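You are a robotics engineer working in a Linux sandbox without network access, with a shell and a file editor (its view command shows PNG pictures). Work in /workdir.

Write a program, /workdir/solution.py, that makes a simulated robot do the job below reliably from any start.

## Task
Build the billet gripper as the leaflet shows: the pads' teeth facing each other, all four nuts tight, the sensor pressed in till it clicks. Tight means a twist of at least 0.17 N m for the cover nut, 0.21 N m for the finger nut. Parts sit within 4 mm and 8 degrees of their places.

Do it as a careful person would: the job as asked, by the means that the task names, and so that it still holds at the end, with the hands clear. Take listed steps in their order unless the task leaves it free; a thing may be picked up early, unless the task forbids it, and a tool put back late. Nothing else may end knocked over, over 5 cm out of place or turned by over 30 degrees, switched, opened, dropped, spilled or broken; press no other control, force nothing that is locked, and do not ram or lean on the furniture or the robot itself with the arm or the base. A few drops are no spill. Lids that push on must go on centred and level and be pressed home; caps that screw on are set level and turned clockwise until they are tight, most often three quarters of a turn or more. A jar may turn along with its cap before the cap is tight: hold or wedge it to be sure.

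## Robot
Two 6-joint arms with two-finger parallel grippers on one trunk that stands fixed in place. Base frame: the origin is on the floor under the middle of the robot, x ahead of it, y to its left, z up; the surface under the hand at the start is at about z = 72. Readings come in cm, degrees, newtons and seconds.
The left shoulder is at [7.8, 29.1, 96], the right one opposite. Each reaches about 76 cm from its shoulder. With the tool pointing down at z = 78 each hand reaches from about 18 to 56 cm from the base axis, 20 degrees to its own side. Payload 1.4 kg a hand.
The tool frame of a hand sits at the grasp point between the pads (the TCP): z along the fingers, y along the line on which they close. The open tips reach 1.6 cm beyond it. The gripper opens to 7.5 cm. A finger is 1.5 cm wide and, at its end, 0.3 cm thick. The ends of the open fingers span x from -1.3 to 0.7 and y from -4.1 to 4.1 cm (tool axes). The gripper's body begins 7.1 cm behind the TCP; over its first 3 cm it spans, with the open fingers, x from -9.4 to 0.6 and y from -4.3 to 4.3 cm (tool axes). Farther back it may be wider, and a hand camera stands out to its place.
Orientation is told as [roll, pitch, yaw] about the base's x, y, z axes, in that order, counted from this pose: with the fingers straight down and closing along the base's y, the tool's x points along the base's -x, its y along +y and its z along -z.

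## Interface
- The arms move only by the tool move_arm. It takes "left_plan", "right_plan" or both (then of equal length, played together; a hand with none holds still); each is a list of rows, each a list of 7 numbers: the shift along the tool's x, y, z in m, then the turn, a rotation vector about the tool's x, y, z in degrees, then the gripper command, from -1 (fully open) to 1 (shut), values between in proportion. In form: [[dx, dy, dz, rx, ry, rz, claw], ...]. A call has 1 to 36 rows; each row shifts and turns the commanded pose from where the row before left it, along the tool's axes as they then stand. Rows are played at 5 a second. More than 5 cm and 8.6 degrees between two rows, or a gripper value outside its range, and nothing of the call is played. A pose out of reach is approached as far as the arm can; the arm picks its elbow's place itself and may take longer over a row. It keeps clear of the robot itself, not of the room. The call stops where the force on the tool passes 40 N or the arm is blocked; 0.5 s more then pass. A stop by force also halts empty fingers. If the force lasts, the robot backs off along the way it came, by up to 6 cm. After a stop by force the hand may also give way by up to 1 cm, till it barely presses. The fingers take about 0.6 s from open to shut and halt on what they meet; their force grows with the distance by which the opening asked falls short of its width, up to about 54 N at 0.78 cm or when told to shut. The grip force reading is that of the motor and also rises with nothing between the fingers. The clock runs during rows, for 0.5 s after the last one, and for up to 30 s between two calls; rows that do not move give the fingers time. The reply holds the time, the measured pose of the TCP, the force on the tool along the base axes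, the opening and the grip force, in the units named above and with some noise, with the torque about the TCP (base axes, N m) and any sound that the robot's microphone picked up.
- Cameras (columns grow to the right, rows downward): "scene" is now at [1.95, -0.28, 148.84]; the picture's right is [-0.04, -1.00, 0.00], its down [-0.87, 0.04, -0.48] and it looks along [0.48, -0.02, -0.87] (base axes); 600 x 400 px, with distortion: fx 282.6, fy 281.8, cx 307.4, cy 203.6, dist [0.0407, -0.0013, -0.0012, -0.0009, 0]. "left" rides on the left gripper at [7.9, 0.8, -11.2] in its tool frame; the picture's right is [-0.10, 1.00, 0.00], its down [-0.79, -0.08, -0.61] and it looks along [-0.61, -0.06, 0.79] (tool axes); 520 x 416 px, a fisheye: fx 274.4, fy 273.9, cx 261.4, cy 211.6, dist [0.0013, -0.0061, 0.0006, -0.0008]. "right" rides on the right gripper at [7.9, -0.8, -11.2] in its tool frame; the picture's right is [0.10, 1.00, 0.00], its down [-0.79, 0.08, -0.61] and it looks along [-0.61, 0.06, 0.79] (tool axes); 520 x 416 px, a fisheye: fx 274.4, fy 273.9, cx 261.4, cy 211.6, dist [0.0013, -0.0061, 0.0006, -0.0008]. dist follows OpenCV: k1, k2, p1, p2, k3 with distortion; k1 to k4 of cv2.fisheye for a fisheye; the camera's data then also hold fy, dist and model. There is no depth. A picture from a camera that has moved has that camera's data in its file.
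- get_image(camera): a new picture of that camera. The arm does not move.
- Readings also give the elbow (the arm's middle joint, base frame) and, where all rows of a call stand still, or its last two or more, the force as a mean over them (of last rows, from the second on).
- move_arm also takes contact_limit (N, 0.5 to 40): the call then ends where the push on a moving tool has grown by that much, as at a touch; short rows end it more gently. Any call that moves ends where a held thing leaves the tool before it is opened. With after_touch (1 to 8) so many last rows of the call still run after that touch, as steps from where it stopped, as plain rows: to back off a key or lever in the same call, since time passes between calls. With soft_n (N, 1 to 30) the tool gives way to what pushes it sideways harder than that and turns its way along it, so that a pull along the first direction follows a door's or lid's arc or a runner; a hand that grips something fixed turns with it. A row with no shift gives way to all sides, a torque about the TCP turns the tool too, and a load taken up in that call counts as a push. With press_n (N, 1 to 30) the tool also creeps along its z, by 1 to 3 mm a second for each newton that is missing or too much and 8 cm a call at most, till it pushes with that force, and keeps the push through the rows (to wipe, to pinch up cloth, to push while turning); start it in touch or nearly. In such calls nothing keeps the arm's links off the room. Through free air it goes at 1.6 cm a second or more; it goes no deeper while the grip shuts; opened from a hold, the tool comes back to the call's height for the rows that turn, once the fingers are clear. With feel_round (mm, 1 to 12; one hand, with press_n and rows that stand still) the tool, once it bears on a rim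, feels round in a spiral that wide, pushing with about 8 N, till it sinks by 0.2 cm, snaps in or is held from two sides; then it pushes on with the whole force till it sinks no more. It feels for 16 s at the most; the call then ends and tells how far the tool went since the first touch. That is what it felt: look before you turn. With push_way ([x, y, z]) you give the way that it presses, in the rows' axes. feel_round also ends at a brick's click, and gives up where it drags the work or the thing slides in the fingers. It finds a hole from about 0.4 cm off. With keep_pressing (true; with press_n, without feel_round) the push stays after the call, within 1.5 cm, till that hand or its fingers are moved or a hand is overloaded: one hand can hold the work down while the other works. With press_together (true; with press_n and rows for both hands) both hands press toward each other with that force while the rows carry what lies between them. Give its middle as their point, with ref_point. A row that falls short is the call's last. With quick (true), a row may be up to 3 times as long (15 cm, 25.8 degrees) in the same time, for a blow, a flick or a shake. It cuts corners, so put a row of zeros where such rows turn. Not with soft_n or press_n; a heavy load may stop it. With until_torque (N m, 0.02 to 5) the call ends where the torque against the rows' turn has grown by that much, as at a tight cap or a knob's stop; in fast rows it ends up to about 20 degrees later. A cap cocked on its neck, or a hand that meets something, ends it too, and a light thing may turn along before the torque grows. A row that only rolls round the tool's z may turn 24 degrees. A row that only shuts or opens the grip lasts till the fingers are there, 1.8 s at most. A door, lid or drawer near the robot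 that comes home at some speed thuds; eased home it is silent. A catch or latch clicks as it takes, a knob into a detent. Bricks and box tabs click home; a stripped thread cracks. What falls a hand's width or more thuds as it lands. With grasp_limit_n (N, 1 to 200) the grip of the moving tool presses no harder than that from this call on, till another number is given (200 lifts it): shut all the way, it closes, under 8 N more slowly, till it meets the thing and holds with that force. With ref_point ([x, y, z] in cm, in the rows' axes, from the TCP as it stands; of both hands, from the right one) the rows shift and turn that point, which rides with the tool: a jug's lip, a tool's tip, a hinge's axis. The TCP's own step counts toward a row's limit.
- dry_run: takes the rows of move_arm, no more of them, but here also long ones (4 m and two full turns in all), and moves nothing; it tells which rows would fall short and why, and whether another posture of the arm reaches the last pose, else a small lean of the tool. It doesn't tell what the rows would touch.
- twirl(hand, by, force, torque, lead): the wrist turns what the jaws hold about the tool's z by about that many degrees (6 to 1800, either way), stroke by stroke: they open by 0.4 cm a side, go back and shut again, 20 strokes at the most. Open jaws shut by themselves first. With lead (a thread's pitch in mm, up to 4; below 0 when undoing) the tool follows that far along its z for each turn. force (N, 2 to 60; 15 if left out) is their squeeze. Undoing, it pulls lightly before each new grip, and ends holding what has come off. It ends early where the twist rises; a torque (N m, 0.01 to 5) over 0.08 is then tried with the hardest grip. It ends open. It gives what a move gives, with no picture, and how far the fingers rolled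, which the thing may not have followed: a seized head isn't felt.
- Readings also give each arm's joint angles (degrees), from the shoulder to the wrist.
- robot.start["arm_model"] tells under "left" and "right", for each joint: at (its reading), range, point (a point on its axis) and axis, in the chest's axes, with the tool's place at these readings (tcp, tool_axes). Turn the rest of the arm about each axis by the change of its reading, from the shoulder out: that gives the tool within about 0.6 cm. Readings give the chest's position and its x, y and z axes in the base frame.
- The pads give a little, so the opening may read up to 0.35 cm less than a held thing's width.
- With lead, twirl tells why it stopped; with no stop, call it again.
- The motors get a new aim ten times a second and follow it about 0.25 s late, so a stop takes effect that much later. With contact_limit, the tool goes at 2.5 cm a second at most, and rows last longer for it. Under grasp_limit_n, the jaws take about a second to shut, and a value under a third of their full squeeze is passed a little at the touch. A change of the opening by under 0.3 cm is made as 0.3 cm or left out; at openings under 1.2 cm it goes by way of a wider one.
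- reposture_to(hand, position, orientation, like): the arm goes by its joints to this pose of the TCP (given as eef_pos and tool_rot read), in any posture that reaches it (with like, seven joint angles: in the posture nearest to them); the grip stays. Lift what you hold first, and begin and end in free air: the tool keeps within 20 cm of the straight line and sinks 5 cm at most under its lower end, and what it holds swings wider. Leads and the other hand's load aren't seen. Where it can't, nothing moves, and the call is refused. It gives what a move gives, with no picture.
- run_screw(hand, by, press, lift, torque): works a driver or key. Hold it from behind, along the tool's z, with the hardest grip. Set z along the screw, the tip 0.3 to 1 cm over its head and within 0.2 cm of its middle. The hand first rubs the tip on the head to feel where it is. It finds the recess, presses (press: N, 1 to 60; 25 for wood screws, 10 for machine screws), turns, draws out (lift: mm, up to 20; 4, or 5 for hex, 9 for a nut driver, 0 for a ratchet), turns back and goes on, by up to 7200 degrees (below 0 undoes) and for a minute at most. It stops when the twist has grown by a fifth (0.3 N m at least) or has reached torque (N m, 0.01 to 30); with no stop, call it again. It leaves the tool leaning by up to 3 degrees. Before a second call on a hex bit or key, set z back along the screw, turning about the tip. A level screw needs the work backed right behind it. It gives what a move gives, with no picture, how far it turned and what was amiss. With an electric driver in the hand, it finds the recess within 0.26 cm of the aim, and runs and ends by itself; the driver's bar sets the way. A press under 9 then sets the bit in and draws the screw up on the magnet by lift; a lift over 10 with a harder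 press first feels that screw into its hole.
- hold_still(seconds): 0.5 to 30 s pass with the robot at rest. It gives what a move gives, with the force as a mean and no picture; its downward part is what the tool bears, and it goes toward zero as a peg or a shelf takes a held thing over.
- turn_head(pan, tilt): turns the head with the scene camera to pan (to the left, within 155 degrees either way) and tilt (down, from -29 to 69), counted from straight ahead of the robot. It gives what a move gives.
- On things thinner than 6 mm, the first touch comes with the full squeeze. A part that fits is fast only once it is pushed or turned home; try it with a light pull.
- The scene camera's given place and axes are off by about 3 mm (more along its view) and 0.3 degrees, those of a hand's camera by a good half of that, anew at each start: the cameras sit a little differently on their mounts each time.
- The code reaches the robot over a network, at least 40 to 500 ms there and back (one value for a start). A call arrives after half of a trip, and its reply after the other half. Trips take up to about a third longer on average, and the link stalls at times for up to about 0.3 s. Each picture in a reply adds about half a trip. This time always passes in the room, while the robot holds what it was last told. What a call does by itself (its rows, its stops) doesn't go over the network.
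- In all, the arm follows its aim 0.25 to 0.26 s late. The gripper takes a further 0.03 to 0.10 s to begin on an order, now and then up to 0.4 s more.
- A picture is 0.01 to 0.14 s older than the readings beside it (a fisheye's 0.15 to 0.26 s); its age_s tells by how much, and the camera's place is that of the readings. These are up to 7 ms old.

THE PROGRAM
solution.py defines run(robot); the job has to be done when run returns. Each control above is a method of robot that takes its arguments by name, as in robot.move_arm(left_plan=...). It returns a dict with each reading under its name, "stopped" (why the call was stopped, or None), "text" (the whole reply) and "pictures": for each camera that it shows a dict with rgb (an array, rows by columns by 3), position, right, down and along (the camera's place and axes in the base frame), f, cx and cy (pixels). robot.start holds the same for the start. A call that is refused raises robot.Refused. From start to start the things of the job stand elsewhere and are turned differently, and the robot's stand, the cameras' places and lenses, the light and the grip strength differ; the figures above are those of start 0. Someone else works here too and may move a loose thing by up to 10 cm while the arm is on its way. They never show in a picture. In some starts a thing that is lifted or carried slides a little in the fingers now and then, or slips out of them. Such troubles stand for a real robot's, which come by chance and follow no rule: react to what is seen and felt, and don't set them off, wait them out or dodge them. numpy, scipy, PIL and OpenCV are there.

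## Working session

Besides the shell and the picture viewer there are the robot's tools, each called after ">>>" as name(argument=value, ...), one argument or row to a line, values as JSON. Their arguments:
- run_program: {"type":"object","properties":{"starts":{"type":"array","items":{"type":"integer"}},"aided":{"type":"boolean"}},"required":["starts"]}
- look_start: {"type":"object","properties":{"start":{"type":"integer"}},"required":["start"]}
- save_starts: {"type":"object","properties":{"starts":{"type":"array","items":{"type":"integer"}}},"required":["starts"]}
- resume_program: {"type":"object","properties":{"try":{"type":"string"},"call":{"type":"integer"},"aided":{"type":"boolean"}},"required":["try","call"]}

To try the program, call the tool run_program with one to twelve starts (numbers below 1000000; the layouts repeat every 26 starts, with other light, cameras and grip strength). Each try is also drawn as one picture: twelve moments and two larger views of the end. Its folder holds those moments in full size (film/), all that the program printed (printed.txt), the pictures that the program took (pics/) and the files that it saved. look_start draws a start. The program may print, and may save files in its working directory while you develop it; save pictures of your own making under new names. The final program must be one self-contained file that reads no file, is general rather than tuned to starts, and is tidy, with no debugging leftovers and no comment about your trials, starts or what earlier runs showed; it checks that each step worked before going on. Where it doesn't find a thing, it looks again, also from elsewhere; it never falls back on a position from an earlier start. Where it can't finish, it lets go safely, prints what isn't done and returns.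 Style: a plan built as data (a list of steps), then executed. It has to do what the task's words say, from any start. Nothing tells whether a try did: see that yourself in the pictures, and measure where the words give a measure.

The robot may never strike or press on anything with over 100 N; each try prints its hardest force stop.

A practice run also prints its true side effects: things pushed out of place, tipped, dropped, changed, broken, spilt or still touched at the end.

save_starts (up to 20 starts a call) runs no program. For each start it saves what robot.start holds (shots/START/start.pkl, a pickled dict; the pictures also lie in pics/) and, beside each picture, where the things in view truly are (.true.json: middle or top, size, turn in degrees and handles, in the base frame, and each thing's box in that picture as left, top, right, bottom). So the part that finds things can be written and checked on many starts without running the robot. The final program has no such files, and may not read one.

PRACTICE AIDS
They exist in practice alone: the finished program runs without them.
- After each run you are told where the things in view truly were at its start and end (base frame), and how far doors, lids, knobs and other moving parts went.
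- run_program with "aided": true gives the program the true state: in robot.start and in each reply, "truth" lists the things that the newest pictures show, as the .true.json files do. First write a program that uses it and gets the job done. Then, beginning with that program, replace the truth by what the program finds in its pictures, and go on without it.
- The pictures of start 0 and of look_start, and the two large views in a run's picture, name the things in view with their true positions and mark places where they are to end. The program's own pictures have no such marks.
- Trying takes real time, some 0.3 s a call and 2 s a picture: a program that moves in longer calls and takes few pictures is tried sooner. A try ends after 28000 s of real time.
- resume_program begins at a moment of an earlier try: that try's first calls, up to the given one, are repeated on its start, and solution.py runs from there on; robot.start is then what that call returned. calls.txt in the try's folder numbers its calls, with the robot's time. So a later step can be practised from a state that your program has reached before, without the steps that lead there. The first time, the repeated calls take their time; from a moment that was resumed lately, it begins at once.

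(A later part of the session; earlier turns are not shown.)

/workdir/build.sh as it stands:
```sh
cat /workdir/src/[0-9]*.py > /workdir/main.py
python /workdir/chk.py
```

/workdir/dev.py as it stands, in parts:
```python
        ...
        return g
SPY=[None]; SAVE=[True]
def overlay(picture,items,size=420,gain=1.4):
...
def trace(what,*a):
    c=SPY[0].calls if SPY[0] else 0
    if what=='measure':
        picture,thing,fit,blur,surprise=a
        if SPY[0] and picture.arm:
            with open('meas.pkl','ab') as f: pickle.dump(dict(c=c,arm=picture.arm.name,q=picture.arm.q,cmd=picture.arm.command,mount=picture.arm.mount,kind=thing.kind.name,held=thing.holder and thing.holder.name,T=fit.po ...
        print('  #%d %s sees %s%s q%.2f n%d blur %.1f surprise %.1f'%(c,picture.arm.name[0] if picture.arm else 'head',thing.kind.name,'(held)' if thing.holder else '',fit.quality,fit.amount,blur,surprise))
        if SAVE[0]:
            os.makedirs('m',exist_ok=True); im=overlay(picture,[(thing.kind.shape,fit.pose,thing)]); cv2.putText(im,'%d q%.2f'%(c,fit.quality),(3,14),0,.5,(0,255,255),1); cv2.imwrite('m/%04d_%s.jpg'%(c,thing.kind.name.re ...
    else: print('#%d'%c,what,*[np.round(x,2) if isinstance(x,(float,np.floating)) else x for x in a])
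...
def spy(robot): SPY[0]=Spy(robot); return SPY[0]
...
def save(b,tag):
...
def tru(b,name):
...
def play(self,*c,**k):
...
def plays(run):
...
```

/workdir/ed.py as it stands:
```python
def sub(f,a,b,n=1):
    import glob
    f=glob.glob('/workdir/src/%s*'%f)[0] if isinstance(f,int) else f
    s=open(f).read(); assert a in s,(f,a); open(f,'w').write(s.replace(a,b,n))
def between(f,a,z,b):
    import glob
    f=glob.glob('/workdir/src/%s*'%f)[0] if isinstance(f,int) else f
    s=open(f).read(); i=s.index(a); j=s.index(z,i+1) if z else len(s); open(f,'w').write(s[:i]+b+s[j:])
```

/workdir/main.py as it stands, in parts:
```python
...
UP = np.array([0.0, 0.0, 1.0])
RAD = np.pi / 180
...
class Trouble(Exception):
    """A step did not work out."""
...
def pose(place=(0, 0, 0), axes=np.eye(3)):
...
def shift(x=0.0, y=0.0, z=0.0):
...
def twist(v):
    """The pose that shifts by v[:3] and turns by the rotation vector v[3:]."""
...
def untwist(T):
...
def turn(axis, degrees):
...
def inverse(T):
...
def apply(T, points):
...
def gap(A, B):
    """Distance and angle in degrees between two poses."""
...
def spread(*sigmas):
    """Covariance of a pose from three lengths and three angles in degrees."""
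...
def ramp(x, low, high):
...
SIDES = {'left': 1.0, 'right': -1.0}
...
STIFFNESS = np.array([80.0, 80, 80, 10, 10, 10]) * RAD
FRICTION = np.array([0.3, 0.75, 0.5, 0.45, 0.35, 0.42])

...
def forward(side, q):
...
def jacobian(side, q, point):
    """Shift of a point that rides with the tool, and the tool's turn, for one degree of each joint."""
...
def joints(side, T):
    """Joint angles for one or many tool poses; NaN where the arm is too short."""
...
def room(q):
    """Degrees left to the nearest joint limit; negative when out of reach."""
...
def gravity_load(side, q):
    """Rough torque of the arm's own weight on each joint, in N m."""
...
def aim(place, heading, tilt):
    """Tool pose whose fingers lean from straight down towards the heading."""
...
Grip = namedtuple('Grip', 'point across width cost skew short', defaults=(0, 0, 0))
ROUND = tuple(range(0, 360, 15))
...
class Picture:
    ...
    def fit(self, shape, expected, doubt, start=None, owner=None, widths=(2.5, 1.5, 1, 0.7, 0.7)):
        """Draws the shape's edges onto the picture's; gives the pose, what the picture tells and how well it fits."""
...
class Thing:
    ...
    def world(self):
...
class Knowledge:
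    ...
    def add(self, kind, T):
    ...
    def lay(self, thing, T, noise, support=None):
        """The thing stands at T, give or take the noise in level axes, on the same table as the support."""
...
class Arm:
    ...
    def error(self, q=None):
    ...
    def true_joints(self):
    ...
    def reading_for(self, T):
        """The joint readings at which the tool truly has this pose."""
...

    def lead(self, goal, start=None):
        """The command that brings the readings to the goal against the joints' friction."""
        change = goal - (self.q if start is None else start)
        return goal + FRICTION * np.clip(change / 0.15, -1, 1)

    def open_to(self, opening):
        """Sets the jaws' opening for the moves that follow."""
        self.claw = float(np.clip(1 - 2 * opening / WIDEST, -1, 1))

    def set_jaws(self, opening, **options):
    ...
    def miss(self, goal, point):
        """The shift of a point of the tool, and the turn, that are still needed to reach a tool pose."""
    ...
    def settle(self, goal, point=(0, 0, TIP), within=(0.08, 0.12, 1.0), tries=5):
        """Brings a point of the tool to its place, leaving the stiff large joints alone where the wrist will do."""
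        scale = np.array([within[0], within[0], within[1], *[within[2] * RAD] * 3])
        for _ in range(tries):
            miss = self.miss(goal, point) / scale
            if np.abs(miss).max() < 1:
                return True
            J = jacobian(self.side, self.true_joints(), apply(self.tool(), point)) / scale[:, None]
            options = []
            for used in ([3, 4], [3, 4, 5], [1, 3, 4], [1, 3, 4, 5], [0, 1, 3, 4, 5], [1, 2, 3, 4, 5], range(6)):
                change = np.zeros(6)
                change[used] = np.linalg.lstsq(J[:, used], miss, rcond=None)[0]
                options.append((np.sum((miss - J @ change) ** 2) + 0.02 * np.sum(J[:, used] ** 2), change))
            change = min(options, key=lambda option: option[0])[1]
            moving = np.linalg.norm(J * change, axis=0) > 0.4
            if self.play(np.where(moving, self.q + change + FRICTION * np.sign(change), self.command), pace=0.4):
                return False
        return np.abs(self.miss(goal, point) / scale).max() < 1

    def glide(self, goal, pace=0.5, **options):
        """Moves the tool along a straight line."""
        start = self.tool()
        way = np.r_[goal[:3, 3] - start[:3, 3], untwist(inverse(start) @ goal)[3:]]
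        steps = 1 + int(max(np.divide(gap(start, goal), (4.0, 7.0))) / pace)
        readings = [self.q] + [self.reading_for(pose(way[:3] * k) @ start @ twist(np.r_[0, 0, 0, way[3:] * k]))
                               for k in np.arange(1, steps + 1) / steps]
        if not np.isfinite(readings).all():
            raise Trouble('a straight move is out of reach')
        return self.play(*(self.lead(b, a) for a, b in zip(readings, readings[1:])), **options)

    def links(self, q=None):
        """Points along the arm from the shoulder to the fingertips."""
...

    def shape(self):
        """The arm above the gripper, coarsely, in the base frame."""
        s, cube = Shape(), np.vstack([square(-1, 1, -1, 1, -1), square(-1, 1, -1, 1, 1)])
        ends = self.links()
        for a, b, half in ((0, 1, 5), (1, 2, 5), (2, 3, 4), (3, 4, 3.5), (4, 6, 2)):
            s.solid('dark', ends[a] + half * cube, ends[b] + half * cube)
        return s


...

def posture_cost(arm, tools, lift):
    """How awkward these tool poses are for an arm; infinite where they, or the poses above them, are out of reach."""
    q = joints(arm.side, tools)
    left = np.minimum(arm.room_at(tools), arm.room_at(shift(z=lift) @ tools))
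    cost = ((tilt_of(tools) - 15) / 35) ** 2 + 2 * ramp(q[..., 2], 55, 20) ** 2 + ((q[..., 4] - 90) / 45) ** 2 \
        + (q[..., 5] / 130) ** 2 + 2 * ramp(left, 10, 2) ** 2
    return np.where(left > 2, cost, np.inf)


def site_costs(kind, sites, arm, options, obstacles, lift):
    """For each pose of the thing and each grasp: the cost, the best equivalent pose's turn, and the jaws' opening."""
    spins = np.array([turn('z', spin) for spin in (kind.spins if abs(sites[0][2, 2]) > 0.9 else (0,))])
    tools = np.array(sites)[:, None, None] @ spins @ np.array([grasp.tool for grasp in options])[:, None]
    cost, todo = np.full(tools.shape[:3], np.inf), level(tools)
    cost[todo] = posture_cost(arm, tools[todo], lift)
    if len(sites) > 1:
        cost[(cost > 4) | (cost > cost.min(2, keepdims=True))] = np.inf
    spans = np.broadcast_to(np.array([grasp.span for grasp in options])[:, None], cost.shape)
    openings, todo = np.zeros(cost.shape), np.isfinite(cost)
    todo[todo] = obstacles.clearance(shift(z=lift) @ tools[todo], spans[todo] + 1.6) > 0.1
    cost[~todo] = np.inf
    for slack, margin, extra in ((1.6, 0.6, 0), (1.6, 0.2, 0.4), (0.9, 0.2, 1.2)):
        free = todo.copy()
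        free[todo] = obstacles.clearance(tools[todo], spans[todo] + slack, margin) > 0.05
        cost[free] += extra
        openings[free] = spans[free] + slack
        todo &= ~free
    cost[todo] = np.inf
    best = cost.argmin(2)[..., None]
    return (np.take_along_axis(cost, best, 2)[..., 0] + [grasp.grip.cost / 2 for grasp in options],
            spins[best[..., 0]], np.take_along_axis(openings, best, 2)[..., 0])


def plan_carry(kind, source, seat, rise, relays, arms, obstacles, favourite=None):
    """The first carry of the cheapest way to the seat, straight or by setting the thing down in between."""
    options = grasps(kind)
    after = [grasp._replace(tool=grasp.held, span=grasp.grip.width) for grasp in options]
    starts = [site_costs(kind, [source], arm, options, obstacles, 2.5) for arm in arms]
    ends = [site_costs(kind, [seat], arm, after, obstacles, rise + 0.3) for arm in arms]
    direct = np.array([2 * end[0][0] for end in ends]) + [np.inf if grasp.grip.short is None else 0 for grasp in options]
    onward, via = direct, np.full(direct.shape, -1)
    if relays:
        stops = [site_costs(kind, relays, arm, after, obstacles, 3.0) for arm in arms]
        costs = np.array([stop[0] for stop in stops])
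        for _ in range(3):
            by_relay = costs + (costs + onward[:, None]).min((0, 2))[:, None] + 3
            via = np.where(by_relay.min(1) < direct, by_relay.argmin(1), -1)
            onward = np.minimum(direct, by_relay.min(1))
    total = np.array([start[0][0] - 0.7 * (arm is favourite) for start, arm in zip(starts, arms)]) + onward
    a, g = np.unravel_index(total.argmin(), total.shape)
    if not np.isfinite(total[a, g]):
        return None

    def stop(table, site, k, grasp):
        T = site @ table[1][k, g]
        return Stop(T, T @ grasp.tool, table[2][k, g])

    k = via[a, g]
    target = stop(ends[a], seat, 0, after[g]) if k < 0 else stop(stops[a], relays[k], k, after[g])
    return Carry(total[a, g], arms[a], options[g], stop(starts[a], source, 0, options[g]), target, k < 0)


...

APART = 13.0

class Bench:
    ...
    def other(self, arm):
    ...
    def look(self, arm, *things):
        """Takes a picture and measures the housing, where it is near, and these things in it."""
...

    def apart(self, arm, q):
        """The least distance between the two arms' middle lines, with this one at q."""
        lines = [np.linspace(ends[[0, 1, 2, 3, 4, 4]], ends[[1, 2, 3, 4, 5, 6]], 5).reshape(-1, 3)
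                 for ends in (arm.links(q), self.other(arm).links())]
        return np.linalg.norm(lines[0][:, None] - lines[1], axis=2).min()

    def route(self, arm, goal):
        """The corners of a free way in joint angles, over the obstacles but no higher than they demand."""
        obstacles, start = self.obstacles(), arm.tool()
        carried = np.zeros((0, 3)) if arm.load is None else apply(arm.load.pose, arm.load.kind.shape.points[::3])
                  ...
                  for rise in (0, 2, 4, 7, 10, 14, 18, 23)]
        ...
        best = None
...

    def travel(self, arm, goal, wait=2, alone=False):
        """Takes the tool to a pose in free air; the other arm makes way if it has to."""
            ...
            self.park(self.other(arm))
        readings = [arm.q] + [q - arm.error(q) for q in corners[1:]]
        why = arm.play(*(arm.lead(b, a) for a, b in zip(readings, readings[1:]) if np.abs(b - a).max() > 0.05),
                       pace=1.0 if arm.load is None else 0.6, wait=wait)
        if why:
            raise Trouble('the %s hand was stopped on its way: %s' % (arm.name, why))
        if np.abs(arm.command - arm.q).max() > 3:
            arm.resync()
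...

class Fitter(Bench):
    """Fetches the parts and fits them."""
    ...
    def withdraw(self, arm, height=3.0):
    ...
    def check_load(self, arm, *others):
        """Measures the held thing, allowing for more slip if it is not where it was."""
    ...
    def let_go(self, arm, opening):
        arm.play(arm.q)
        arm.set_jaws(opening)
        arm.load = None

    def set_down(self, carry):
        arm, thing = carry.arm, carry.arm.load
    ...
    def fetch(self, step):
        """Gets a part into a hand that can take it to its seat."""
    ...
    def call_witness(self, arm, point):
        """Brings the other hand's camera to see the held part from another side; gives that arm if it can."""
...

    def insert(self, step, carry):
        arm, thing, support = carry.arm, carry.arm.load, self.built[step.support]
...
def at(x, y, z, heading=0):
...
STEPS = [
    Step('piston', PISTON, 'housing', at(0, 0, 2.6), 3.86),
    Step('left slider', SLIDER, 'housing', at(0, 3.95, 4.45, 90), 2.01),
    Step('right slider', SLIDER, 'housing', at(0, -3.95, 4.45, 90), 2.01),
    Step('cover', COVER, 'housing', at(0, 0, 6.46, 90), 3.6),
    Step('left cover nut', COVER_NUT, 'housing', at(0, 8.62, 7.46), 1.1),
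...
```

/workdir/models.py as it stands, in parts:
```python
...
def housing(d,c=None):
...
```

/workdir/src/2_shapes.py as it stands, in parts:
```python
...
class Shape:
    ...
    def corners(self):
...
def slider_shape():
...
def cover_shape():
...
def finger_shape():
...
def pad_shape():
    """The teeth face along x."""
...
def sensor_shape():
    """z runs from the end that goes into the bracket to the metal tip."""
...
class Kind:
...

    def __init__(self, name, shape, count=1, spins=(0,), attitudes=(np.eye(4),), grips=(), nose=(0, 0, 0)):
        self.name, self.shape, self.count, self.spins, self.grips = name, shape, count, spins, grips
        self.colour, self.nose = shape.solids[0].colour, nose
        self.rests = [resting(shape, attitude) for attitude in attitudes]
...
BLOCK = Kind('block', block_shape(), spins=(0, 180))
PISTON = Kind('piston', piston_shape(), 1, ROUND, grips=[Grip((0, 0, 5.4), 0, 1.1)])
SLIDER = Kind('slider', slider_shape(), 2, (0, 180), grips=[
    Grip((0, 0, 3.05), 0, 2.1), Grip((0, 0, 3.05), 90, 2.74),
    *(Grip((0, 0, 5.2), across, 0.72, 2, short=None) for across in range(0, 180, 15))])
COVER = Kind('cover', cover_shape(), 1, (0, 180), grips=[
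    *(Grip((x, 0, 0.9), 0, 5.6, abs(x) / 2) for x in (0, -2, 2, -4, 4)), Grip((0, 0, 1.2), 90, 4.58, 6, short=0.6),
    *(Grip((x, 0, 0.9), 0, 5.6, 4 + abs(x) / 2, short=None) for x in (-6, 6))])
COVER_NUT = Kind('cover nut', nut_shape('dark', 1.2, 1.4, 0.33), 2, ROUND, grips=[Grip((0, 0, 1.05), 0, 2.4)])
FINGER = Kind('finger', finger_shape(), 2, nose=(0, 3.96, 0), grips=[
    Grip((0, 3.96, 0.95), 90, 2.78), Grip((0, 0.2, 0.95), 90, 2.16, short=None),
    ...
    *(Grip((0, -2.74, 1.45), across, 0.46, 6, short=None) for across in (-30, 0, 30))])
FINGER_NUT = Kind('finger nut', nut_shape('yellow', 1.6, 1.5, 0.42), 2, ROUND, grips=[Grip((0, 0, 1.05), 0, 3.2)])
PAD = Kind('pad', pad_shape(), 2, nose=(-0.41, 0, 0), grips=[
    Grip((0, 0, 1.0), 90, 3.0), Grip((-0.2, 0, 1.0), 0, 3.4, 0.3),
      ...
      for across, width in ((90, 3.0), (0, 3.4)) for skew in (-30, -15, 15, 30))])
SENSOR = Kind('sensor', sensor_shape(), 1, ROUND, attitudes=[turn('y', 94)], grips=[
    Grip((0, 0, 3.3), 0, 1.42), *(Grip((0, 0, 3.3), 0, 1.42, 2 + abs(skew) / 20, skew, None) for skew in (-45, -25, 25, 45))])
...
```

>>> resume_program(
  try="012_start0",
  call=68,
)

```text
start 0: the program ran to its end; ended at 130 s after 32 calls; force stops 0; side effects: bg piston is still touched; picture: runs/015_start0/film.png
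truly, at the start (base frame, cm): wedge piston middle [43.3, 30.2, 75.4], turned 148.0 degrees; cover plate middle [57.0, 30.2, 72.5], turned -58.0 degrees; jaw slider middle [47.1, -27.3, 74.8], turned -29.0 degrees; gripper finger middle [39.0, 17.6, 72.8], turned 94.0 degrees; toothed pad middle [33.6, -4.4, 72.8], turned -162.0 degrees; jaw slider middle [72.5, -29.4, 74.8], turned -133.0 degrees; gripper finger middle [40.1, 24.7, 72.8], turned -99.0 degrees; toothed pad middle [56.7, -36.6, 72.8], turned -154.0 degrees; cover nut middle [62.9, -18.6, 72.7], turned 8.0 degrees; finger nut middle [29.8, -33.5, 72.7], turned 145.0 degrees; cover nut middle [34.5, 11.5, 72.7], turned -35.0 degrees; finger nut middle [35.8, -32.0, 72.7], turned 116.0 degrees; jaw sensor middle [28.8, -19.5, 72.8], turned -141.0 degrees; short billet middle [39.8, -57.5, 73.6], turned -87.0 degrees; short billet middle [39.8, -66.0, 73.6], turned -94.0 degrees; short billet middle [52.8, -57.5, 73.6], turned 88.0 degrees
truly, at the end (base frame, cm): wedge piston middle [50.7, -0.5, 83.8], turned 118.0 degrees; cover plate middle [57.0, 30.2, 72.5], turned -58.0 degrees; jaw slider middle [47.1, -27.3, 74.8], turned -29.0 degrees; gripper finger middle [39.0, 17.6, 72.8], turned 94.0 degrees; toothed pad middle [33.6, -4.4, 72.8], turned -162.0 degrees; jaw slider middle [72.5, -29.4, 74.8], turned -133.0 degrees; gripper finger middle [40.1, 24.7, 72.8], turned -99.0 degrees; toothed pad middle [56.7, -36.6, 72.8], turned -154.0 degrees; cover nut middle [62.9, -18.6, 72.7], turned 8.0 degrees; finger nut middle [29.8, -33.5, 72.7], turned 145.0 degrees; cover nut middle [34.5, 11.5, 72.7], turned -35.0 degrees; finger nut middle [35.8, -32.0, 72.7], turned 116.0 degrees; jaw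 sensor middle [28.8, -19.5, 72.8], turned -141.0 degrees; leaflet middle [80.4, -1.4, 85.3], turned -92.0 degrees; short billet middle [39.8, -57.5, 73.6], turned -87.0 degrees; short billet middle [39.8, -66.0, 73.6], turned -94.0 degrees
.65] [5.6, -3.8, -1.6]
roll-1 lag [ 0.04 -0.49 -0.34 -0.33 -0.03 -0.1 ] rtz [0.3  0.01 0.61] [-3.8, 2.8, -2.4]
roll+1 lag [ 0.04 -0.59  0.56 -0.53  0.07  0.4 ] rtz [ 0.14 -0.07  0.32] [2.6, -2.9, -1.2]
roll-1 lag [-0.06 -0.59  0.16 -0.43 -0.03 -0.4 ] rtz [0.23 0.08 0.48] [0.9, -1.4, -1.0]
[34.73 37.25 81.49 22.86 93.17  6.79] 36.51994569285275
pan+1 lag [ 0.33 -1.65 -0.01 -1.24  0.47 -0.11] rtz [ 0.73 -0.16  1.74] [3.8, -2.1, -1.9]
pan-1 lag [-0.27 -1.65  0.09 -1.24  0.37 -0.21] rtz [0.68 0.36 1.73] [2.3, -2.6, -2.6]
pan+1 lag [ 0.43 -1.45 -0.11 -1.14  0.37 -0.01] rtz [ 0.69 -0.37  1.61] [2.0, -1.2, -1.6]
pan-1 lag [-0.27 -1.45 -0.51 -0.74  0.37 -0.01] rtz [0.78 0.4  1.76] [2.4, -1.0, -1.2]
pan+1 lag [ 0.33 -1.35 -0.71 -0.74  0.27 -0.01] rtz [ 0.79 -0.23  1.74] [-0.1, 0.4, -2.1]
pan-1 lag [-0.27 -1.35 -0.61 -0.74  0.17  0.09] rtz [0.77 0.32 1.73] [2.9, -2.5, -1.3]
lift+1 lag [ 0.43  0.55 -0.91 -0.24  0.27 -0.01] rtz [ 0.45 -0.34  0.11] [-3.5, 2.8, -0.4]
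lift-1 lag [ 0.53 -2.15 -0.91 -0.54  0.47 -0.01] rtz [ 0.93 -0.34  2.62] [-0.2, 0.8, -3.5]
lift+1 lag [ 0.33  0.25 -0.51 -0.74  0.27 -0.01] rtz [ 0.52 -0.27  0.27] [-5.4, 4.3, -0.2]
lift-1 lag [ 0.33 -1.95 -0.51 -0.74  0.27 -0.01] rtz [ 0.78 -0.2   2.21] [7.2, -4.7, -2.4]
lift+1 lag [ 0.43  0.35 -0.41 -0.74  0.27  0.19] rtz [ 0.44 -0.34  0.07] [-1.9, 0.7, 0.6]
lift-1 lag [ 0.33 -2.15 -0.51 -0.64  0.27  0.09] rtz [ 0.75 -0.23  2.38] [4.6, -2.6, -1.3]
lift+1 lag [ 0.23  0.65 -0.51 -0.74  0.27  0.19] rtz [ 0.43 -0.18 -0.15] [-1.8, 0.7, 0.0]
lift-1 lag [ 0.33 -2.15 -0.51 -0.84  0.27  0.09] rtz [ 0.81 -0.21  2.41] [1.5, -0.5, -4.1]
creep lag [ 0.23 -0.25 -0.51 -0.34  0.17  0.09] rtz [ 0.44 -0.17  0.63] [-3.8, 2.7, -1.1]
creep lag [ 0.23  0.05 -0.51 -0.44  0.17  0.09] rtz [ 0.46 -0.17  0.37] [-0.2, -0.5, 0.7]
creep lag [ 0.23  0.35 -0.51 -0.54  0.27  0.09] rtz [ 0.45 -0.15  0.13] [-1.5, 0.8, -1.1]
creep lag [ 0.23  0.35 -0.51 -0.74  0.07  0.09] rtz [ 0.49 -0.17  0.12] [-2.2, 1.9, 0.1]
creep lag [ 0.23  0.35 -0.51 -0.74  0.17  0.09] rtz [ 0.51 -0.17  0.11] [-3.0, 1.8, -1.0]
creep lag [ 0.13  0.45 -0.51 -0.94 -0.03  0.09] rtz [ 0.55 -0.13  0.1 ] [-1.4, 2.4, 0.7]
creep lag [ 0.13  0.65 -0.51 -0.84  0.07  0.09] rtz [ 0.54 -0.13 -0.06] [-0.9, 0.0, -1.1]
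creep lag [ 0.23  0.45 -0.51 -0.84  0.07  0.09] rtz [ 0.53 -0.19  0.06] [2.5, -2.0, 0.2]
creep lag [ 0.13  0.35 -0.51 -0.84  0.07  0.09] rtz [ 0.54 -0.15  0.13] [-0.1, 0.9, -0.7]
creep lag [ 0.13  0.35 -0.51 -0.84  0.07 -0.01] rtz [ 0.55 -0.1   0.16] [2.1, -0.7, -1.3]
```

```bash
cd /workdir && cat > solution.py <<'E'
import sys; sys.path.insert(0,'/workdir')
from dev import *
def run(robot):
    robot=spy(robot); b=Fitter(robot); rng=np.random.default_rng(1)
    for a in b.arms:
        for k in range(8):
            while True:
                T=aim((rng.uniform(28,58),a.side*rng.uniform(8,40),rng.uniform(86,92)),rng.uniform(-50,50),rng.uniform(0,50)); q=joints(a.side,T)
                if room(q)>6 and q[2]>55: break
            a.play(q)
            for i in range(6):
                d=rng.choice([-1,1],6)*rng.uniform(1.5,2.5,6)*[.7,1.2,1,1,1,1]; a.play(a.q+d,pace=.25)
        a.play(joints(a.side,aim((22,54*a.side,99),55*a.side,0)))
E
```

```text
(no output)
```

>>> run_program(
  starts=[0,1,2],
)

```text
start 0: the program ran to its end; ended at 153 s after 118 calls; force stops 0; side effects: none; picture: runs/016_start0/film.png
truly, at the start (base frame, cm): wedge piston middle [43.3, 30.2, 75.4], turned 148.0 degrees; cover plate middle [57.0, 30.2, 72.5], turned -58.0 degrees; jaw slider middle [47.1, -27.3, 74.8], turned -29.0 degrees; gripper finger middle [39.0, 17.6, 72.8], turned 94.0 degrees; toothed pad middle [33.6, -4.4, 72.8], turned -162.0 degrees; jaw slider middle [72.5, -29.4, 74.8], turned -133.0 degrees; gripper finger middle [40.1, 24.7, 72.8], turned -99.0 degrees; toothed pad middle [56.7, -36.6, 72.8], turned -154.0 degrees; cover nut middle [62.9, -18.6, 72.7], turned 8.0 degrees; finger nut middle [29.8, -33.5, 72.7],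 turned 145.0 degrees; cover nut middle [34.5, 11.5, 72.7], turned -35.0 degrees; finger nut middle [35.8, -32.0, 72.7], turned 116.0 degrees; jaw sensor middle [28.8, -19.5, 72.8], turned -141.0 degrees; short billet middle [39.8, -57.5, 73.6], turned -87.0 degrees; short billet middle [39.8, -66.0, 73.6], turned -94.0 degrees; short billet middle [52.8, -57.5, 73.6], turned 88.0 degrees
truly, at the end (base frame, cm): wedge piston middle [43.3, 30.2, 75.4], turned 148.0 degrees; cover plate middle [57.0, 30.2, 72.5], turned -58.0 degrees; jaw slider middle [47.1, -27.3, 74.8], turned -29.0 degrees; gripper finger middle [39.0, 17.6, 72.8], turned 94.0 degrees; toothed pad middle [33.6, -4.4, 72.8], turned -162.0 degrees; jaw slider middle [72.5, -29.4, 74.8], turned -133.0 degrees; gripper finger middle [40.1, 24.7, 72.8], turned -99.0 degrees; toothed pad middle [56.7, -36.6, 72.8], turned -154.0 degrees; cover nut middle [62.9, -18.6, 72.7], turned 8.0 degrees; finger nut middle [29.8, -33.5, 72.7], turned 145.0 degrees; cover nut middle [34.5, 11.5, 72.7], turned -35.0 degrees; finger nut middle [35.8, -32.0, 72.7], turned 116.0 degrees; jaw sensor middle [28.8, -19.5, 72.8], turned -141.0 degrees; short billet middle [39.8, -57.5, 73.6], turned -87.0 degrees; short billet middle [39.8, -66.0, 73.6], turned -94.0 degrees; short billet middle [52.8, -57.5, 73.6], turned 88.0 degrees

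start 1: the program ran to its end; ended at 168 s after 118 calls; force stops 0; side effects: none; picture: runs/016_start1/film.png
truly, at the start (base frame, cm): wedge piston middle [56.5, 19.2, 75.4], turned 70.0 degrees; cover plate middle [68.3, 39.0, 72.5], turned 95.0 degrees; jaw slider middle [30.3, -1.3, 74.8], turned 127.0 degrees; gripper finger middle [39.2, 33.9, 72.8], turned 96.0 degrees; toothed pad middle [57.1, -17.6, 72.8], turned 52.0 degrees; jaw slider middle [35.4, -19.6, 74.8], turned 38.0 degrees; gripper finger middle [40.9, 23.9, 72.8], turned -169.0 degrees; toothed pad middle [54.3, -27.2, 72.8], turned 115.0 degrees; cover nut middle [36.6, 4.2, 72.7], turned 148.0 degrees; finger nut middle [50.9, -14.1, 72.7], turned -34.0 degrees; cover nut middle [41.4, -24.7, 72.7], turned 177.0 degrees; finger nut middle [39.1, -4.4, 72.7], turned 12.0 degrees; jaw sensor middle [37.5, -11.1, 72.8], turned -90.0 degrees
truly, at the end (base frame, cm): wedge piston middle [56.5, 19.2, 75.4], turned 70.0 degrees; cover plate middle [68.3, 39.0, 72.5], turned 95.0 degrees; jaw slider middle [30.3, -1.3, 74.8], turned 127.0 degrees; gripper finger middle [39.2, 33.9, 72.8], turned 96.0 degrees; toothed pad middle [57.1, -17.6, 72.8], turned 52.0 degrees; jaw slider middle [35.4, -19.6, 74.8], turned 38.0 degrees; gripper finger middle [40.9, 23.9, 72.8], turned -169.0 degrees; toothed pad middle [54.3, -27.2, 72.8], turned 115.0 degrees; cover nut middle [36.6, 4.2, 72.7], turned 148.0 degrees; finger nut middle [50.9, -14.1, 72.7], turned -34.0 degrees; cover nut middle [41.4, -24.7, 72.7], turned 177.0 degrees; finger nut middle [39.1, -4.4, 72.7], turned 12.0 degrees; jaw sensor middle [37.5, -11.1, 72.8], turned -90.0 degrees; short billet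 middle [39.8, -52.5, 73.6], turned -87.0 degrees; short billet middle [39.8, -61.0, 73.6], turned -94.0 degrees; short billet middle [52.8, -52.5, 73.6], turned 88.0 degrees

start 2: the program ran to its end; ended at 163 s after 118 calls; force stops 0; side effects: none; picture: runs/016_start2/film.png
truly, at the start (base frame, cm): wedge piston middle [60.2, 24.7, 75.4], turned -122.0 degrees; cover plate middle [39.0, 44.0, 72.5], turned 175.0 degrees; jaw slider middle [61.2, -0.6, 74.8], turned 127.0 degrees; gripper finger middle [36.5, 26.5, 72.8], turned 140.0 degrees; toothed pad middle [51.2, -8.0, 72.8], turned -100.0 degrees; jaw slider middle [38.3, -25.3, 74.8], turned 48.0 degrees; gripper finger middle [56.8, 37.0, 72.8], turned 106.0 degrees; toothed pad middle [58.5, -28.3, 72.8], turned -116.0 degrees; cover nut middle [62.4, 12.1, 72.7], turned 141.0 degrees; finger nut middle [35.1, -14.8, 72.7], turned 116.0 degrees; cover nut middle [37.7, 17.7, 72.7], turned 149.0 degrees; finger nut middle [40.3, 0.6, 72.7], turned -36.0 degrees; jaw sensor middle [44.0, -14.4, 72.8], turned -147.0 degrees; short billet middle [39.8, -47.5, 73.6], turned -87.0 degrees; short billet middle [39.8, -56.0, 73.6], turned -94.0 degrees; short billet middle [52.8, -47.5, 73.6], turned 88.0 degrees
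truly, at the end (base frame, cm): wedge piston middle [60.2, 24.7, 75.4], turned -122.0 degrees; cover plate middle [39.0, 44.0, 72.5], turned 175.0 degrees; jaw slider middle [61.2, -0.6, 74.8], turned 127.0 degrees; gripper finger middle [36.5, 26.5, 72.8], turned 140.0 degrees; toothed pad middle [51.2, -8.0, 72.8], turned -100.0 degrees; jaw slider middle [38.3, -25.3, 74.8], turned 48.0 degrees; gripper finger middle [56.8, 37.0, 72.8], turned 106.0 degrees; toothed pad middle [58.5, -28.3, 72.8], turned -116.0 degrees; cover nut middle [62.4, 12.1, 72.7], turned 141.0 degrees; finger nut middle [35.1, -14.8, 72.7], turned 116.0 degrees; cover nut middle [37.7, 17.7, 72.7], turned 149.0 degrees; finger nut middle [40.3, 0.6, 72.7], turned -36.0 degrees; jaw sensor middle [44.0, -14.4, 72.8], turned -147.0 degrees; short billet middle [39.8, -56.0, 73.6], turned -94.0 degrees; short billet middle [39.8, -47.5, 73.6], turned -87.0 degrees; short billet middle [52.8, -56.0, 73.6], turned -92.0 degrees
```

```bash
cd /workdir && cat > t11.py <<'E'
from dev import *
ALL=[]
for i in range(3):
    L=plays('016_start%d'%i)
    for n in SIDES:
        M=[e for e in L if e['arm']==n and e['k'].get('pace')==.25]
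        lag=np.array([e['c1']-e['q1'] for e in M]); dq=np.array([e['q1']-e['q0'] for e in M]); g=np.array([gravity_load(SIDES[n],e['q1']) for e in M])/STIFFNESS
        out=[]
        for j in range(6):
            m=np.abs(dq[:,j])>.3; s=np.sign(dq[m,j]); A=np.c_[np.ones(m.sum()),s]; x=np.linalg.lstsq(A,lag[m,j],rcond=None)[0]
            out.append('%5.2f±%.2f(%.2f)'%(*x,(lag[m,j]-A@x).std())); ALL.append((j,s,g[m,j],lag[m,j]))
        print(i,n[0],*out)
for j in range(6):
    s,g,l=(np.concatenate([a[k] for a in ALL if a[0]==j]) for k in(1,2,3))
    A=np.c_[g,s,s*abs(g)]; x=np.linalg.lstsq(A,l,rcond=None)[0]; print(j,x.round(3),'res %.2f'%(l-A@x).std(),'g',g.mean().round(1),g.std().round(1))
E
python t11.py
```

```text
0 l  0.10±0.29(0.16)  0.12±0.62(0.28) -0.25±0.51(0.22)  0.05±0.44(0.22)  0.12±0.40(0.17)  0.08±0.35(0.18)
0 r -0.03±0.34(0.10) -0.06±0.85(0.20) -0.13±0.50(0.25) -0.06±0.43(0.22)  0.01±0.45(0.13)  0.07±0.46(0.13)
1 l -0.01±0.22(0.11) -0.08±0.67(0.29) -0.20±0.48(0.32)  0.11±0.48(0.26)  0.07±0.40(0.19) -0.01±0.38(0.16)
1 r  0.03±0.28(0.12) -0.06±0.80(0.25) -0.22±0.51(0.24)  0.06±0.42(0.21)  0.03±0.45(0.15)  0.03±0.40(0.13)
2 l -0.08±0.25(0.14) -0.11±0.71(0.23) -0.10±0.47(0.29)  0.10±0.39(0.26)  0.07±0.40(0.16)  0.02±0.44(0.15)
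2 r -0.02±0.27(0.12) -0.04±0.86(0.21) -0.23±0.43(0.24)  0.06±0.30(0.20)  0.01±0.39(0.13)  0.00±0.37(0.15)
0 [0.   0.27 0.  ] res 0.14 g 0.0 0.0
1 [-0.01  0.11  0.1 ] res 0.20 g 6.1 1.7
2 [-0.05  0.56 -0.02] res 0.27 g 3.8 0.2
3 [0.02 0.34 0.03] res 0.24 g 2.4 1.5
4 [-0.05  0.41  0.02] res 0.16 g -0.2 0.5
5 [-0.    0.39  0.  ] res 0.16 g -0.0 0.0
```

```bash
cd /workdir && python - <<'E'
from ed import *
sub(1,"FRICTION = np.array([0.3, 0.75, 0.5, 0.45, 0.35, 0.42])","FRICTION = np.array([0.26, 0.11, 0.46, 0.4, 0.38, 0.38])\nGEAR_LOSS = np.array([0, 0.1, 0, 0, 0, 0])")
between(4,"    def lead(self","    def open_to",'''    def strain(self, q, force, point):
        """How far the joints give under a force, in N, on a point of the tool."""
        return jacobian(self.side, q, apply(forward(self.side, q), point))[:3].T @ force / (100 * RAD * STIFFNESS)

    def trail(self, q, way):
        """How far the command has to be ahead of the joints to move them one way or the other."""
        load = np.zeros(6)
        if self.load is not None:
            load = self.strain(q, -UP * self.load.kind.weight, apply(self.load.pose, self.load.kind.middle))
        return way * (FRICTION + GEAR_LOSS * np.abs(gravity_load(self.side, q) / STIFFNESS + load)) - load

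    def follow(self, *readings, **options):
        """Moves the joints through these readings, taking up their friction before each leg."""
        commands, start = [self.command], self.q
        for goal in readings:
            way = np.clip((goal - start) / 0.3, -1, 1)
            taut = start + self.trail(start, way)
            if np.abs(taut - commands[-1]).max() > 0.35 and np.abs(goal - start).max() < 15:
                commands.append(taut)
            commands.append(goal + self.trail(goal, way))
            start = goal
        return self.play(*commands[1:], **options)

''')
sub(4,"self.q + change + FRICTION * np.sign(change)","self.q + change + self.trail(self.q, np.sign(change))")
sub(4,'''        readings = [self.q] + [self.reading_for(pose(way[:3] * k) @ start @ twist(np.r_[0, 0, 0, way[3:] * k]))
                               for k in np.arange(1, steps + 1) / steps]''','''        readings = [self.reading_for(pose(way[:3] * k) @ start @ twist(np.r_[0, 0, 0, way[3:] * k]))
                    for k in np.arange(1, steps + 1) / steps]''')
sub(4,"return self.play(*(self.lead(b, a) for a, b in zip(readings, readings[1:])), **options)","return self.follow(*readings, **options)")
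sub(6,'''        readings = [arm.q] + [q - arm.error(q) for q in corners[1:]]
        why = arm.play(*(arm.lead(b, a) for a, b in zip(readings, readings[1:]) if np.abs(b - a).max() > 0.05),
                       pace=1.0 if arm.load is None else 0.6, wait=wait)
''','''        readings = [q - arm.error(q) for before, q in zip(corners, corners[1:]) if np.abs(q - before).max() > 0.05]
        why = arm.follow(*readings, pace=1.0 if arm.load is None else 0.6, wait=wait)
''')
sub(6,"if np.abs(arm.command - arm.q).max() > 3:","if np.abs(arm.command - arm.q - arm.trail(arm.q, 0)).max() > 4:")
between(6,"    def apart(","    def route(",'''    def apart(self, arm, q):
        """The least room between the two arms, with this one at q."""
        a, b = arm.balls(q), self.other(arm).balls()
        return (np.linalg.norm(a[:, None, :3] - b[:, :3], axis=2) - a[:, None, 3] - b[:, 3]).min()

''')
sub(6,"APART = 13.0","APART = 2.5")
sub(4,'''    def shape(self):''','''    def balls(self, q=None):
        """The arm, its hand and what that holds, as centres and radii."""
        q = self.true_joints() if q is None else q
        ends, tool = np.c_[self.links(q), [6, 6, 5, 4.5, 6, 4.3, 3]], forward(self.side, q)
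        balls = np.linspace(ends[[0, 1, 2, 3, 4, 4]], ends[[1, 2, 3, 4, 5, 6]], 6).reshape(-1, 4)
        if self.load is None:
            return balls
        held = apply(tool @ self.load.pose, self.load.kind.shape.points[::12])
        return np.vstack([balls, np.c_[held, np.full(len(held), 0.5)]])

    def shape(self):''')
sub(2,"def __init__(self, name, shape, count=1, spins=(0,), ","def __init__(self, name, shape, count=1, spins=(0,), weight=0.0, ")
sub(2,"self.colour, self.nose = shape.solids[0].colour, nose","self.colour, self.nose, self.weight = shape.solids[0].colour, nose, weight")
sub(2,"1, ROUND, grips=[Grip((0, 0, 5.4)","1, ROUND, 1.2, grips=[Grip((0, 0, 5.4)")
sub(2,"slider_shape(), 2, (0, 180), ","slider_shape(), 2, (0, 180), 0.9, ")
sub(2,"cover_shape(), 1, (0, 180), ","cover_shape(), 1, (0, 180), 1.5, ")
sub(2,"0.33), 2, ROUND, ","0.33), 2, ROUND, 0.2, ")
sub(2,"0.42), 2, ROUND, ","0.42), 2, ROUND, 0.3, ")
sub(2,"finger_shape(), 2, ","finger_shape(), 2, weight=0.6, ")
sub(2,"pad_shape(), 2, ","pad_shape(), 2, weight=0.3, ")
sub(2,"sensor_shape(), 1, ROUND, ","sensor_shape(), 1, ROUND, 0.15, ")
sub(5,"2 * ramp(q[..., 2], 55, 20) ** 2","stretch * ramp(q[..., 2], 70, 25) ** 2")
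sub(5,"def posture_cost(arm, tools, lift):","def posture_cost(arm, tools, lift, stretch=2.0):")
sub(5,"def site_costs(kind, sites, arm, options, obstacles, lift):","def site_costs(kind, sites, arm, options, obstacles, lift, stretch=2.0):")
sub(5,"posture_cost(arm, tools[todo], lift)","posture_cost(arm, tools[todo], lift, stretch)")
sub(5,"obstacles, rise + 0.3) for arm","obstacles, rise + 0.3, 4.0) for arm")
sub(5,'''    q = joints(arm.side, tools)
    left =''','''    q = joints(arm.side, shift(z=lift) @ tools)
    left =''')
sub(9,"at(0, 0, 2.6), 3.86","at(0, 0, 2.8), 3.66")
between(7,"    def insert(",None,'''    def line_up(self, step, aim_at):
        """Holds the part over its seat and measures both, from two sides where the other hand can help."""
        arm, thing, support = aim_at.arm, aim_at.thing, self.built[step.support]
        seen = [] if support is self.housing else [support]
        self.travel(arm, aim_at.tool(step.rise + 1.3))
        self.check_load(arm, *seen)
        trace('hover', aim_at.off())
        witness = self.call_witness(arm, apply(thing.world(), thing.kind.nose))
        if witness:
            self.look(witness, *seen, thing)
            trace('witness', aim_at.off())
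        arm.glide(aim_at.tool(step.rise + 0.6), wait=2)
        trace('lower', aim_at.off())
        self.check_load(arm, *seen)
        trace('own', aim_at.off())
        if witness:
            self.look(witness, *seen, thing)
            trace('witness', aim_at.off())

    def tap_in(self, aim_at, level, taps=24):
        """Taps the part on the rim in a widening pattern until it sinks past this level."""
        arm, correction = aim_at.arm, np.zeros(2)
        for k in range(taps):
            spot = 0.065 * np.sqrt(k) * np.array([np.cos(2.4 * k), np.sin(2.4 * k)])
            arm.follow(arm.reading_for(aim_at.tool(level + 0.45, *spot)), pace=0.4)
            arm.settle(aim_at.tool(level + 0.4, *spot), aim_at.nose(), (0.07, 0.25, 1.2), tries=3)
            before = aim_at.off()
            arm.glide(aim_at.tool(level - 0.7, *spot), pace=0.08)
            trace('tap', spot, before, aim_at.off())
            if aim_at.off()[2] < level - 0.35:
                return True
        return False

    def insert(self, step, carry):
        aim_at = Aim(carry.arm, self.built[step.support], step.seat, carry.target.thing)
        arm = carry.arm
        self.line_up(step, aim_at)
        level = step.rise
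        for _ in range(4):
            if not self.tap_in(aim_at, level):
                break
            arm.glide(aim_at.tool(-0.4), pace=0.12)
            trace('down', aim_at.off())
            level = aim_at.off()[2]
            if level < 0.25:
                return aim_at
        raise Trouble('the %s does not go in' % step.name)

    def leave(self, step, carry, aim_at):
        arm, thing = aim_at.arm, aim_at.thing
        self.let_go(arm, carry.target.opening)
        thing.fitted, self.built[step.name] = True, thing
        self.knowledge.lay(thing, aim_at.seat(), spread(0.06, 0.06, 0.05, 0.2, 0.2, 1), aim_at.support)
        self.withdraw(arm, step.rise + 0.3)
        self.look(arm, thing)
''')
sub(7,"class Fitter(Bench):",'''class Aim:
    """A held part and the seat that it is meant for."""

    def __init__(self, arm, support, seat, planned):
        self.arm, self.thing, self.support = arm, arm.load, support
        self.relative = min((seat @ turn('z', spin) for spin in self.thing.kind.spins),
                            key=lambda relative: gap(support.pose @ relative, planned)[1])

    def seat(self):
        return self.support.pose @ self.relative

    def tool(self, height, x=0.0, y=0.0):
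        """The tool pose that holds the part so far over and beside its seat."""
        return shift(x, y, height) @ self.seat() @ inverse(self.thing.pose)

    def nose(self):
        return apply(self.thing.pose, self.thing.kind.nose)

    def off(self):
        """How far the part's nose is from its seat, and the part's turn from there in degrees."""
        return -self.arm.miss(self.tool(0), self.nose()) / [1, 1, 1, RAD, RAD, RAD]


class Fitter(Bench):''')
sub(7,"arm.play(arm.q)\n        arm.set_jaws(opening)\n        arm.load = None","arm.load = None\n        arm.play(arm.q)\n        arm.set_jaws(opening)")
E
sh build.sh
cat > solution.py <<'E'
import sys; sys.path.insert(0,'/workdir')
from dev import *
def run(robot):
    robot=spy(robot); b=load('011_start0','cal'); QUIET.add('housing')
    for k,s in enumerate(STEPS[:4]):
        c=b.fetch(s); aim=b.insert(s,c); b.leave(s,c,aim); tru(b,s.kind.name); print(untwist(inverse(b.housing.pose)@aim.thing.pose)); save(b,str(k+1))
E
python - <<'E'
from ed import *
sub('/workdir/dev.py',"SPY=[None];","QUIET=set(); SPY=[None];")
sub('/workdir/dev.py',"        print('  #%d %s sees","        if thing.kind.name not in QUIET or surprise>3.5 or fit.quality<.55: print('  #%d %s sees")
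E
```

```text
(no output)
```

>>> resume_program(
  try="011_start0",
  call=39,
  aided=true,
)

```text
start 0: the program ran to its end; ended at 296 s after 179 calls; force stops 0; side effects: none; picture: runs/017_start0/film.png
truly, at the start (base frame, cm): wedge piston middle [43.3, 30.2, 75.4], turned 148.0 degrees; cover plate middle [57.0, 30.2, 72.5], turned -58.0 degrees; jaw slider middle [47.1, -27.3, 74.8], turned -29.0 degrees; gripper finger middle [39.0, 17.6, 72.8], turned 94.0 degrees; toothed pad middle [33.6, -4.4, 72.8], turned -162.0 degrees; jaw slider middle [72.5, -29.4, 74.8], turned -133.0 degrees; gripper finger middle [40.1, 24.7, 72.8], turned -99.0 degrees; toothed pad middle [56.7, -36.6, 72.8], turned -154.0 degrees; cover nut middle [62.9, -18.6, 72.7], turned 8.0 degrees; finger nut middle [29.8, -33.5, 72.7], turned 145.0 degrees; cover nut middle [34.5, 11.5, 72.7], turned -35.0 degrees; finger nut middle [35.8, -32.0, 72.7], turned 116.0 degrees; jaw sensor middle [28.8, -19.5, 72.8], turned -141.0 degrees; short billet middle [39.8, -57.5, 73.6], turned -87.0 degrees; short billet middle [39.8, -66.0, 73.6], turned -94.0 degrees; short billet middle [52.8, -57.5, 73.6], turned 88.0 degrees
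truly, at the end (base frame, cm): wedge piston middle [50.9, -1.0, 78.2], turned 118.0 degrees; cover plate middle [50.8, -1.0, 79.1], turned -90.0 degrees; jaw slider middle [50.8, 3.0, 79.4], turned -90.0 degrees; gripper finger middle [39.0, 17.6, 72.8], turned 94.0 degrees; toothed pad middle [33.6, -4.4, 72.8], turned -162.0 degrees; jaw slider middle [50.8, -5.0, 79.4], turned -90.0 degrees; gripper finger middle [40.1, 24.7, 72.8], turned -99.0 degrees; toothed pad middle [56.7, -36.6, 72.8], turned -154.0 degrees; cover nut middle [62.9, -18.6, 72.7], turned 8.0 degrees; finger nut middle [29.8, -33.5, 72.7], turned 145.0 degrees; cover nut middle [34.5, 11.5, 72.7], turned -35.0 degrees; jaw sensor middle [28.8, -19.5, 72.8], turned -141.0 degrees; leaflet middle [80.4, -1.4, 85.3], turned -92.0 degrees
eld) q0.69 n218 blur 1.7 surprise 1.2
  #161 r sees slider(held) q0.72 n219 blur 1.4 surprise 2.2
#161 hover [-0.38 -0.45  2.47 -0.87  1.23 -0.28]
  #163 l sees slider(held) q0.71 n71 blur 0.9 surprise 1.4
#163 witness [-0.32 -0.45  2.42 -0.87  1.16 -0.28]
#164 lower [-0.12 -0.17  2.36 -0.17  0.87 -0.15]
  #165 r sees slider(held) q0.72 n220 blur 1.3 surprise 1.1
#165 own [-0.12 -0.18  2.36 -0.23  0.85 -0.13]
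  #166 l sees slider(held) q0.67 n67 blur 0.8 surprise 1.1
#166 witness [-0.11 -0.17  2.35 -0.21  0.81 -0.14]
#171 tap [0. 0.] [-0.45 -0.01  2.03  0.16  1.37  0.21] [-0.4  -0.08  2.05  0.1   1.27  0.08]
#176 tap [-0.05  0.04] [-0.41 -0.11  2.06 -0.03  1.24  0.03] [-0.34 -0.12  2.03  0.01  0.97  0.04]
#181 tap [ 0.01 -0.09] [-0.07 -0.22  2.25  0.05  0.64 -0.23] [-0.04 -0.13  1.1  -0.11  0.59 -0.07]
#182 down [-0.06 -0.03  0.05 -0.    0.33  0.09]
  #186 r sees housing q0.69 n584 blur 1.1 surprise 3.7
  #186 r sees slider q0.66 n118 blur 1.7 surprise 2.3
   TRUE jaw slider [50.8, 3.0, 79.4] -90.0 0
   TRUE jaw slider [50.8, -5.0, 79.4] -90.0 0
[ 0.05 -4.06  4.48 -0.    0.   -1.56]
== saved 3 at call 186 time 253.3 real 94
#186 carry cover left 4.05 final Grip(point=(0, 0, 0.9), across=0, width=5.6, cost=0.0, skew=0, short=0) 35.0 34.98
  #188 l sees cover q0.73 n391 blur 13.0 surprise 3.9
  #190 l sees cover q0.77 n251 blur 2.0 surprise 4.4
  #193 l sees cover q0.78 n248 blur 0.7 surprise 4.0
#197 pick miss [-0.1   0.01  0.03 -0.06  0.13  0.08]
#198 closed 5.58 5.6
  #200 l sees cover(held) q0.72 n264 blur 2.8 surprise 3.5
  #203 l sees cover(held) q0.70 n264 blur 0.8 surprise 2.7
#203 hover [-0.67  0.25  3.99  0.7   1.43 -0.26]
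  #205 r sees housing q0.69 n507 blur 1.1 surprise 3.5
  #205 r sees cover(held) q0.65 n236 blur 1.0 surprise 2.3
#205 witness [-0.71  0.22  3.92  0.81  1.55 -0.29]
#206 lower [-0.48  0.31  3.6   0.56  1.2  -0.04]
  #207 l sees cover(held) q0.71 n264 blur 0.7 surprise 1.7
#207 own [-0.48  0.31  3.6   0.54  1.2  -0.07]
  #208 r sees cover(held) q0.66 n233 blur 0.6 surprise 2.9
#208 witness [-0.49  0.27  3.58  0.61  1.21 -0.09]
#213 tap [0. 0.] [-0.1   0.04  3.74  0.49  0.08 -0.  ] [-0.18  0.23  2.99  0.68  0.29  0.09]
#214 down [-0.03  0.04  0.11  0.12  0.15 -0.05]
  #218 l sees cover q0.77 n178 blur 2.2 surprise 1.5
   TRUE cover plate [50.8, -1.0, 79.1] -90.0 0
   TRUE cover nut [62.9, -18.6, 72.7] 8.0 0
   TRUE cover nut [34.5, 11.5, 72.7] -35.0 0
[-0.05 -0.02  6.51 -0.   -0.   -1.58]
== saved 4 at call 218 time 296.4 real 116
```

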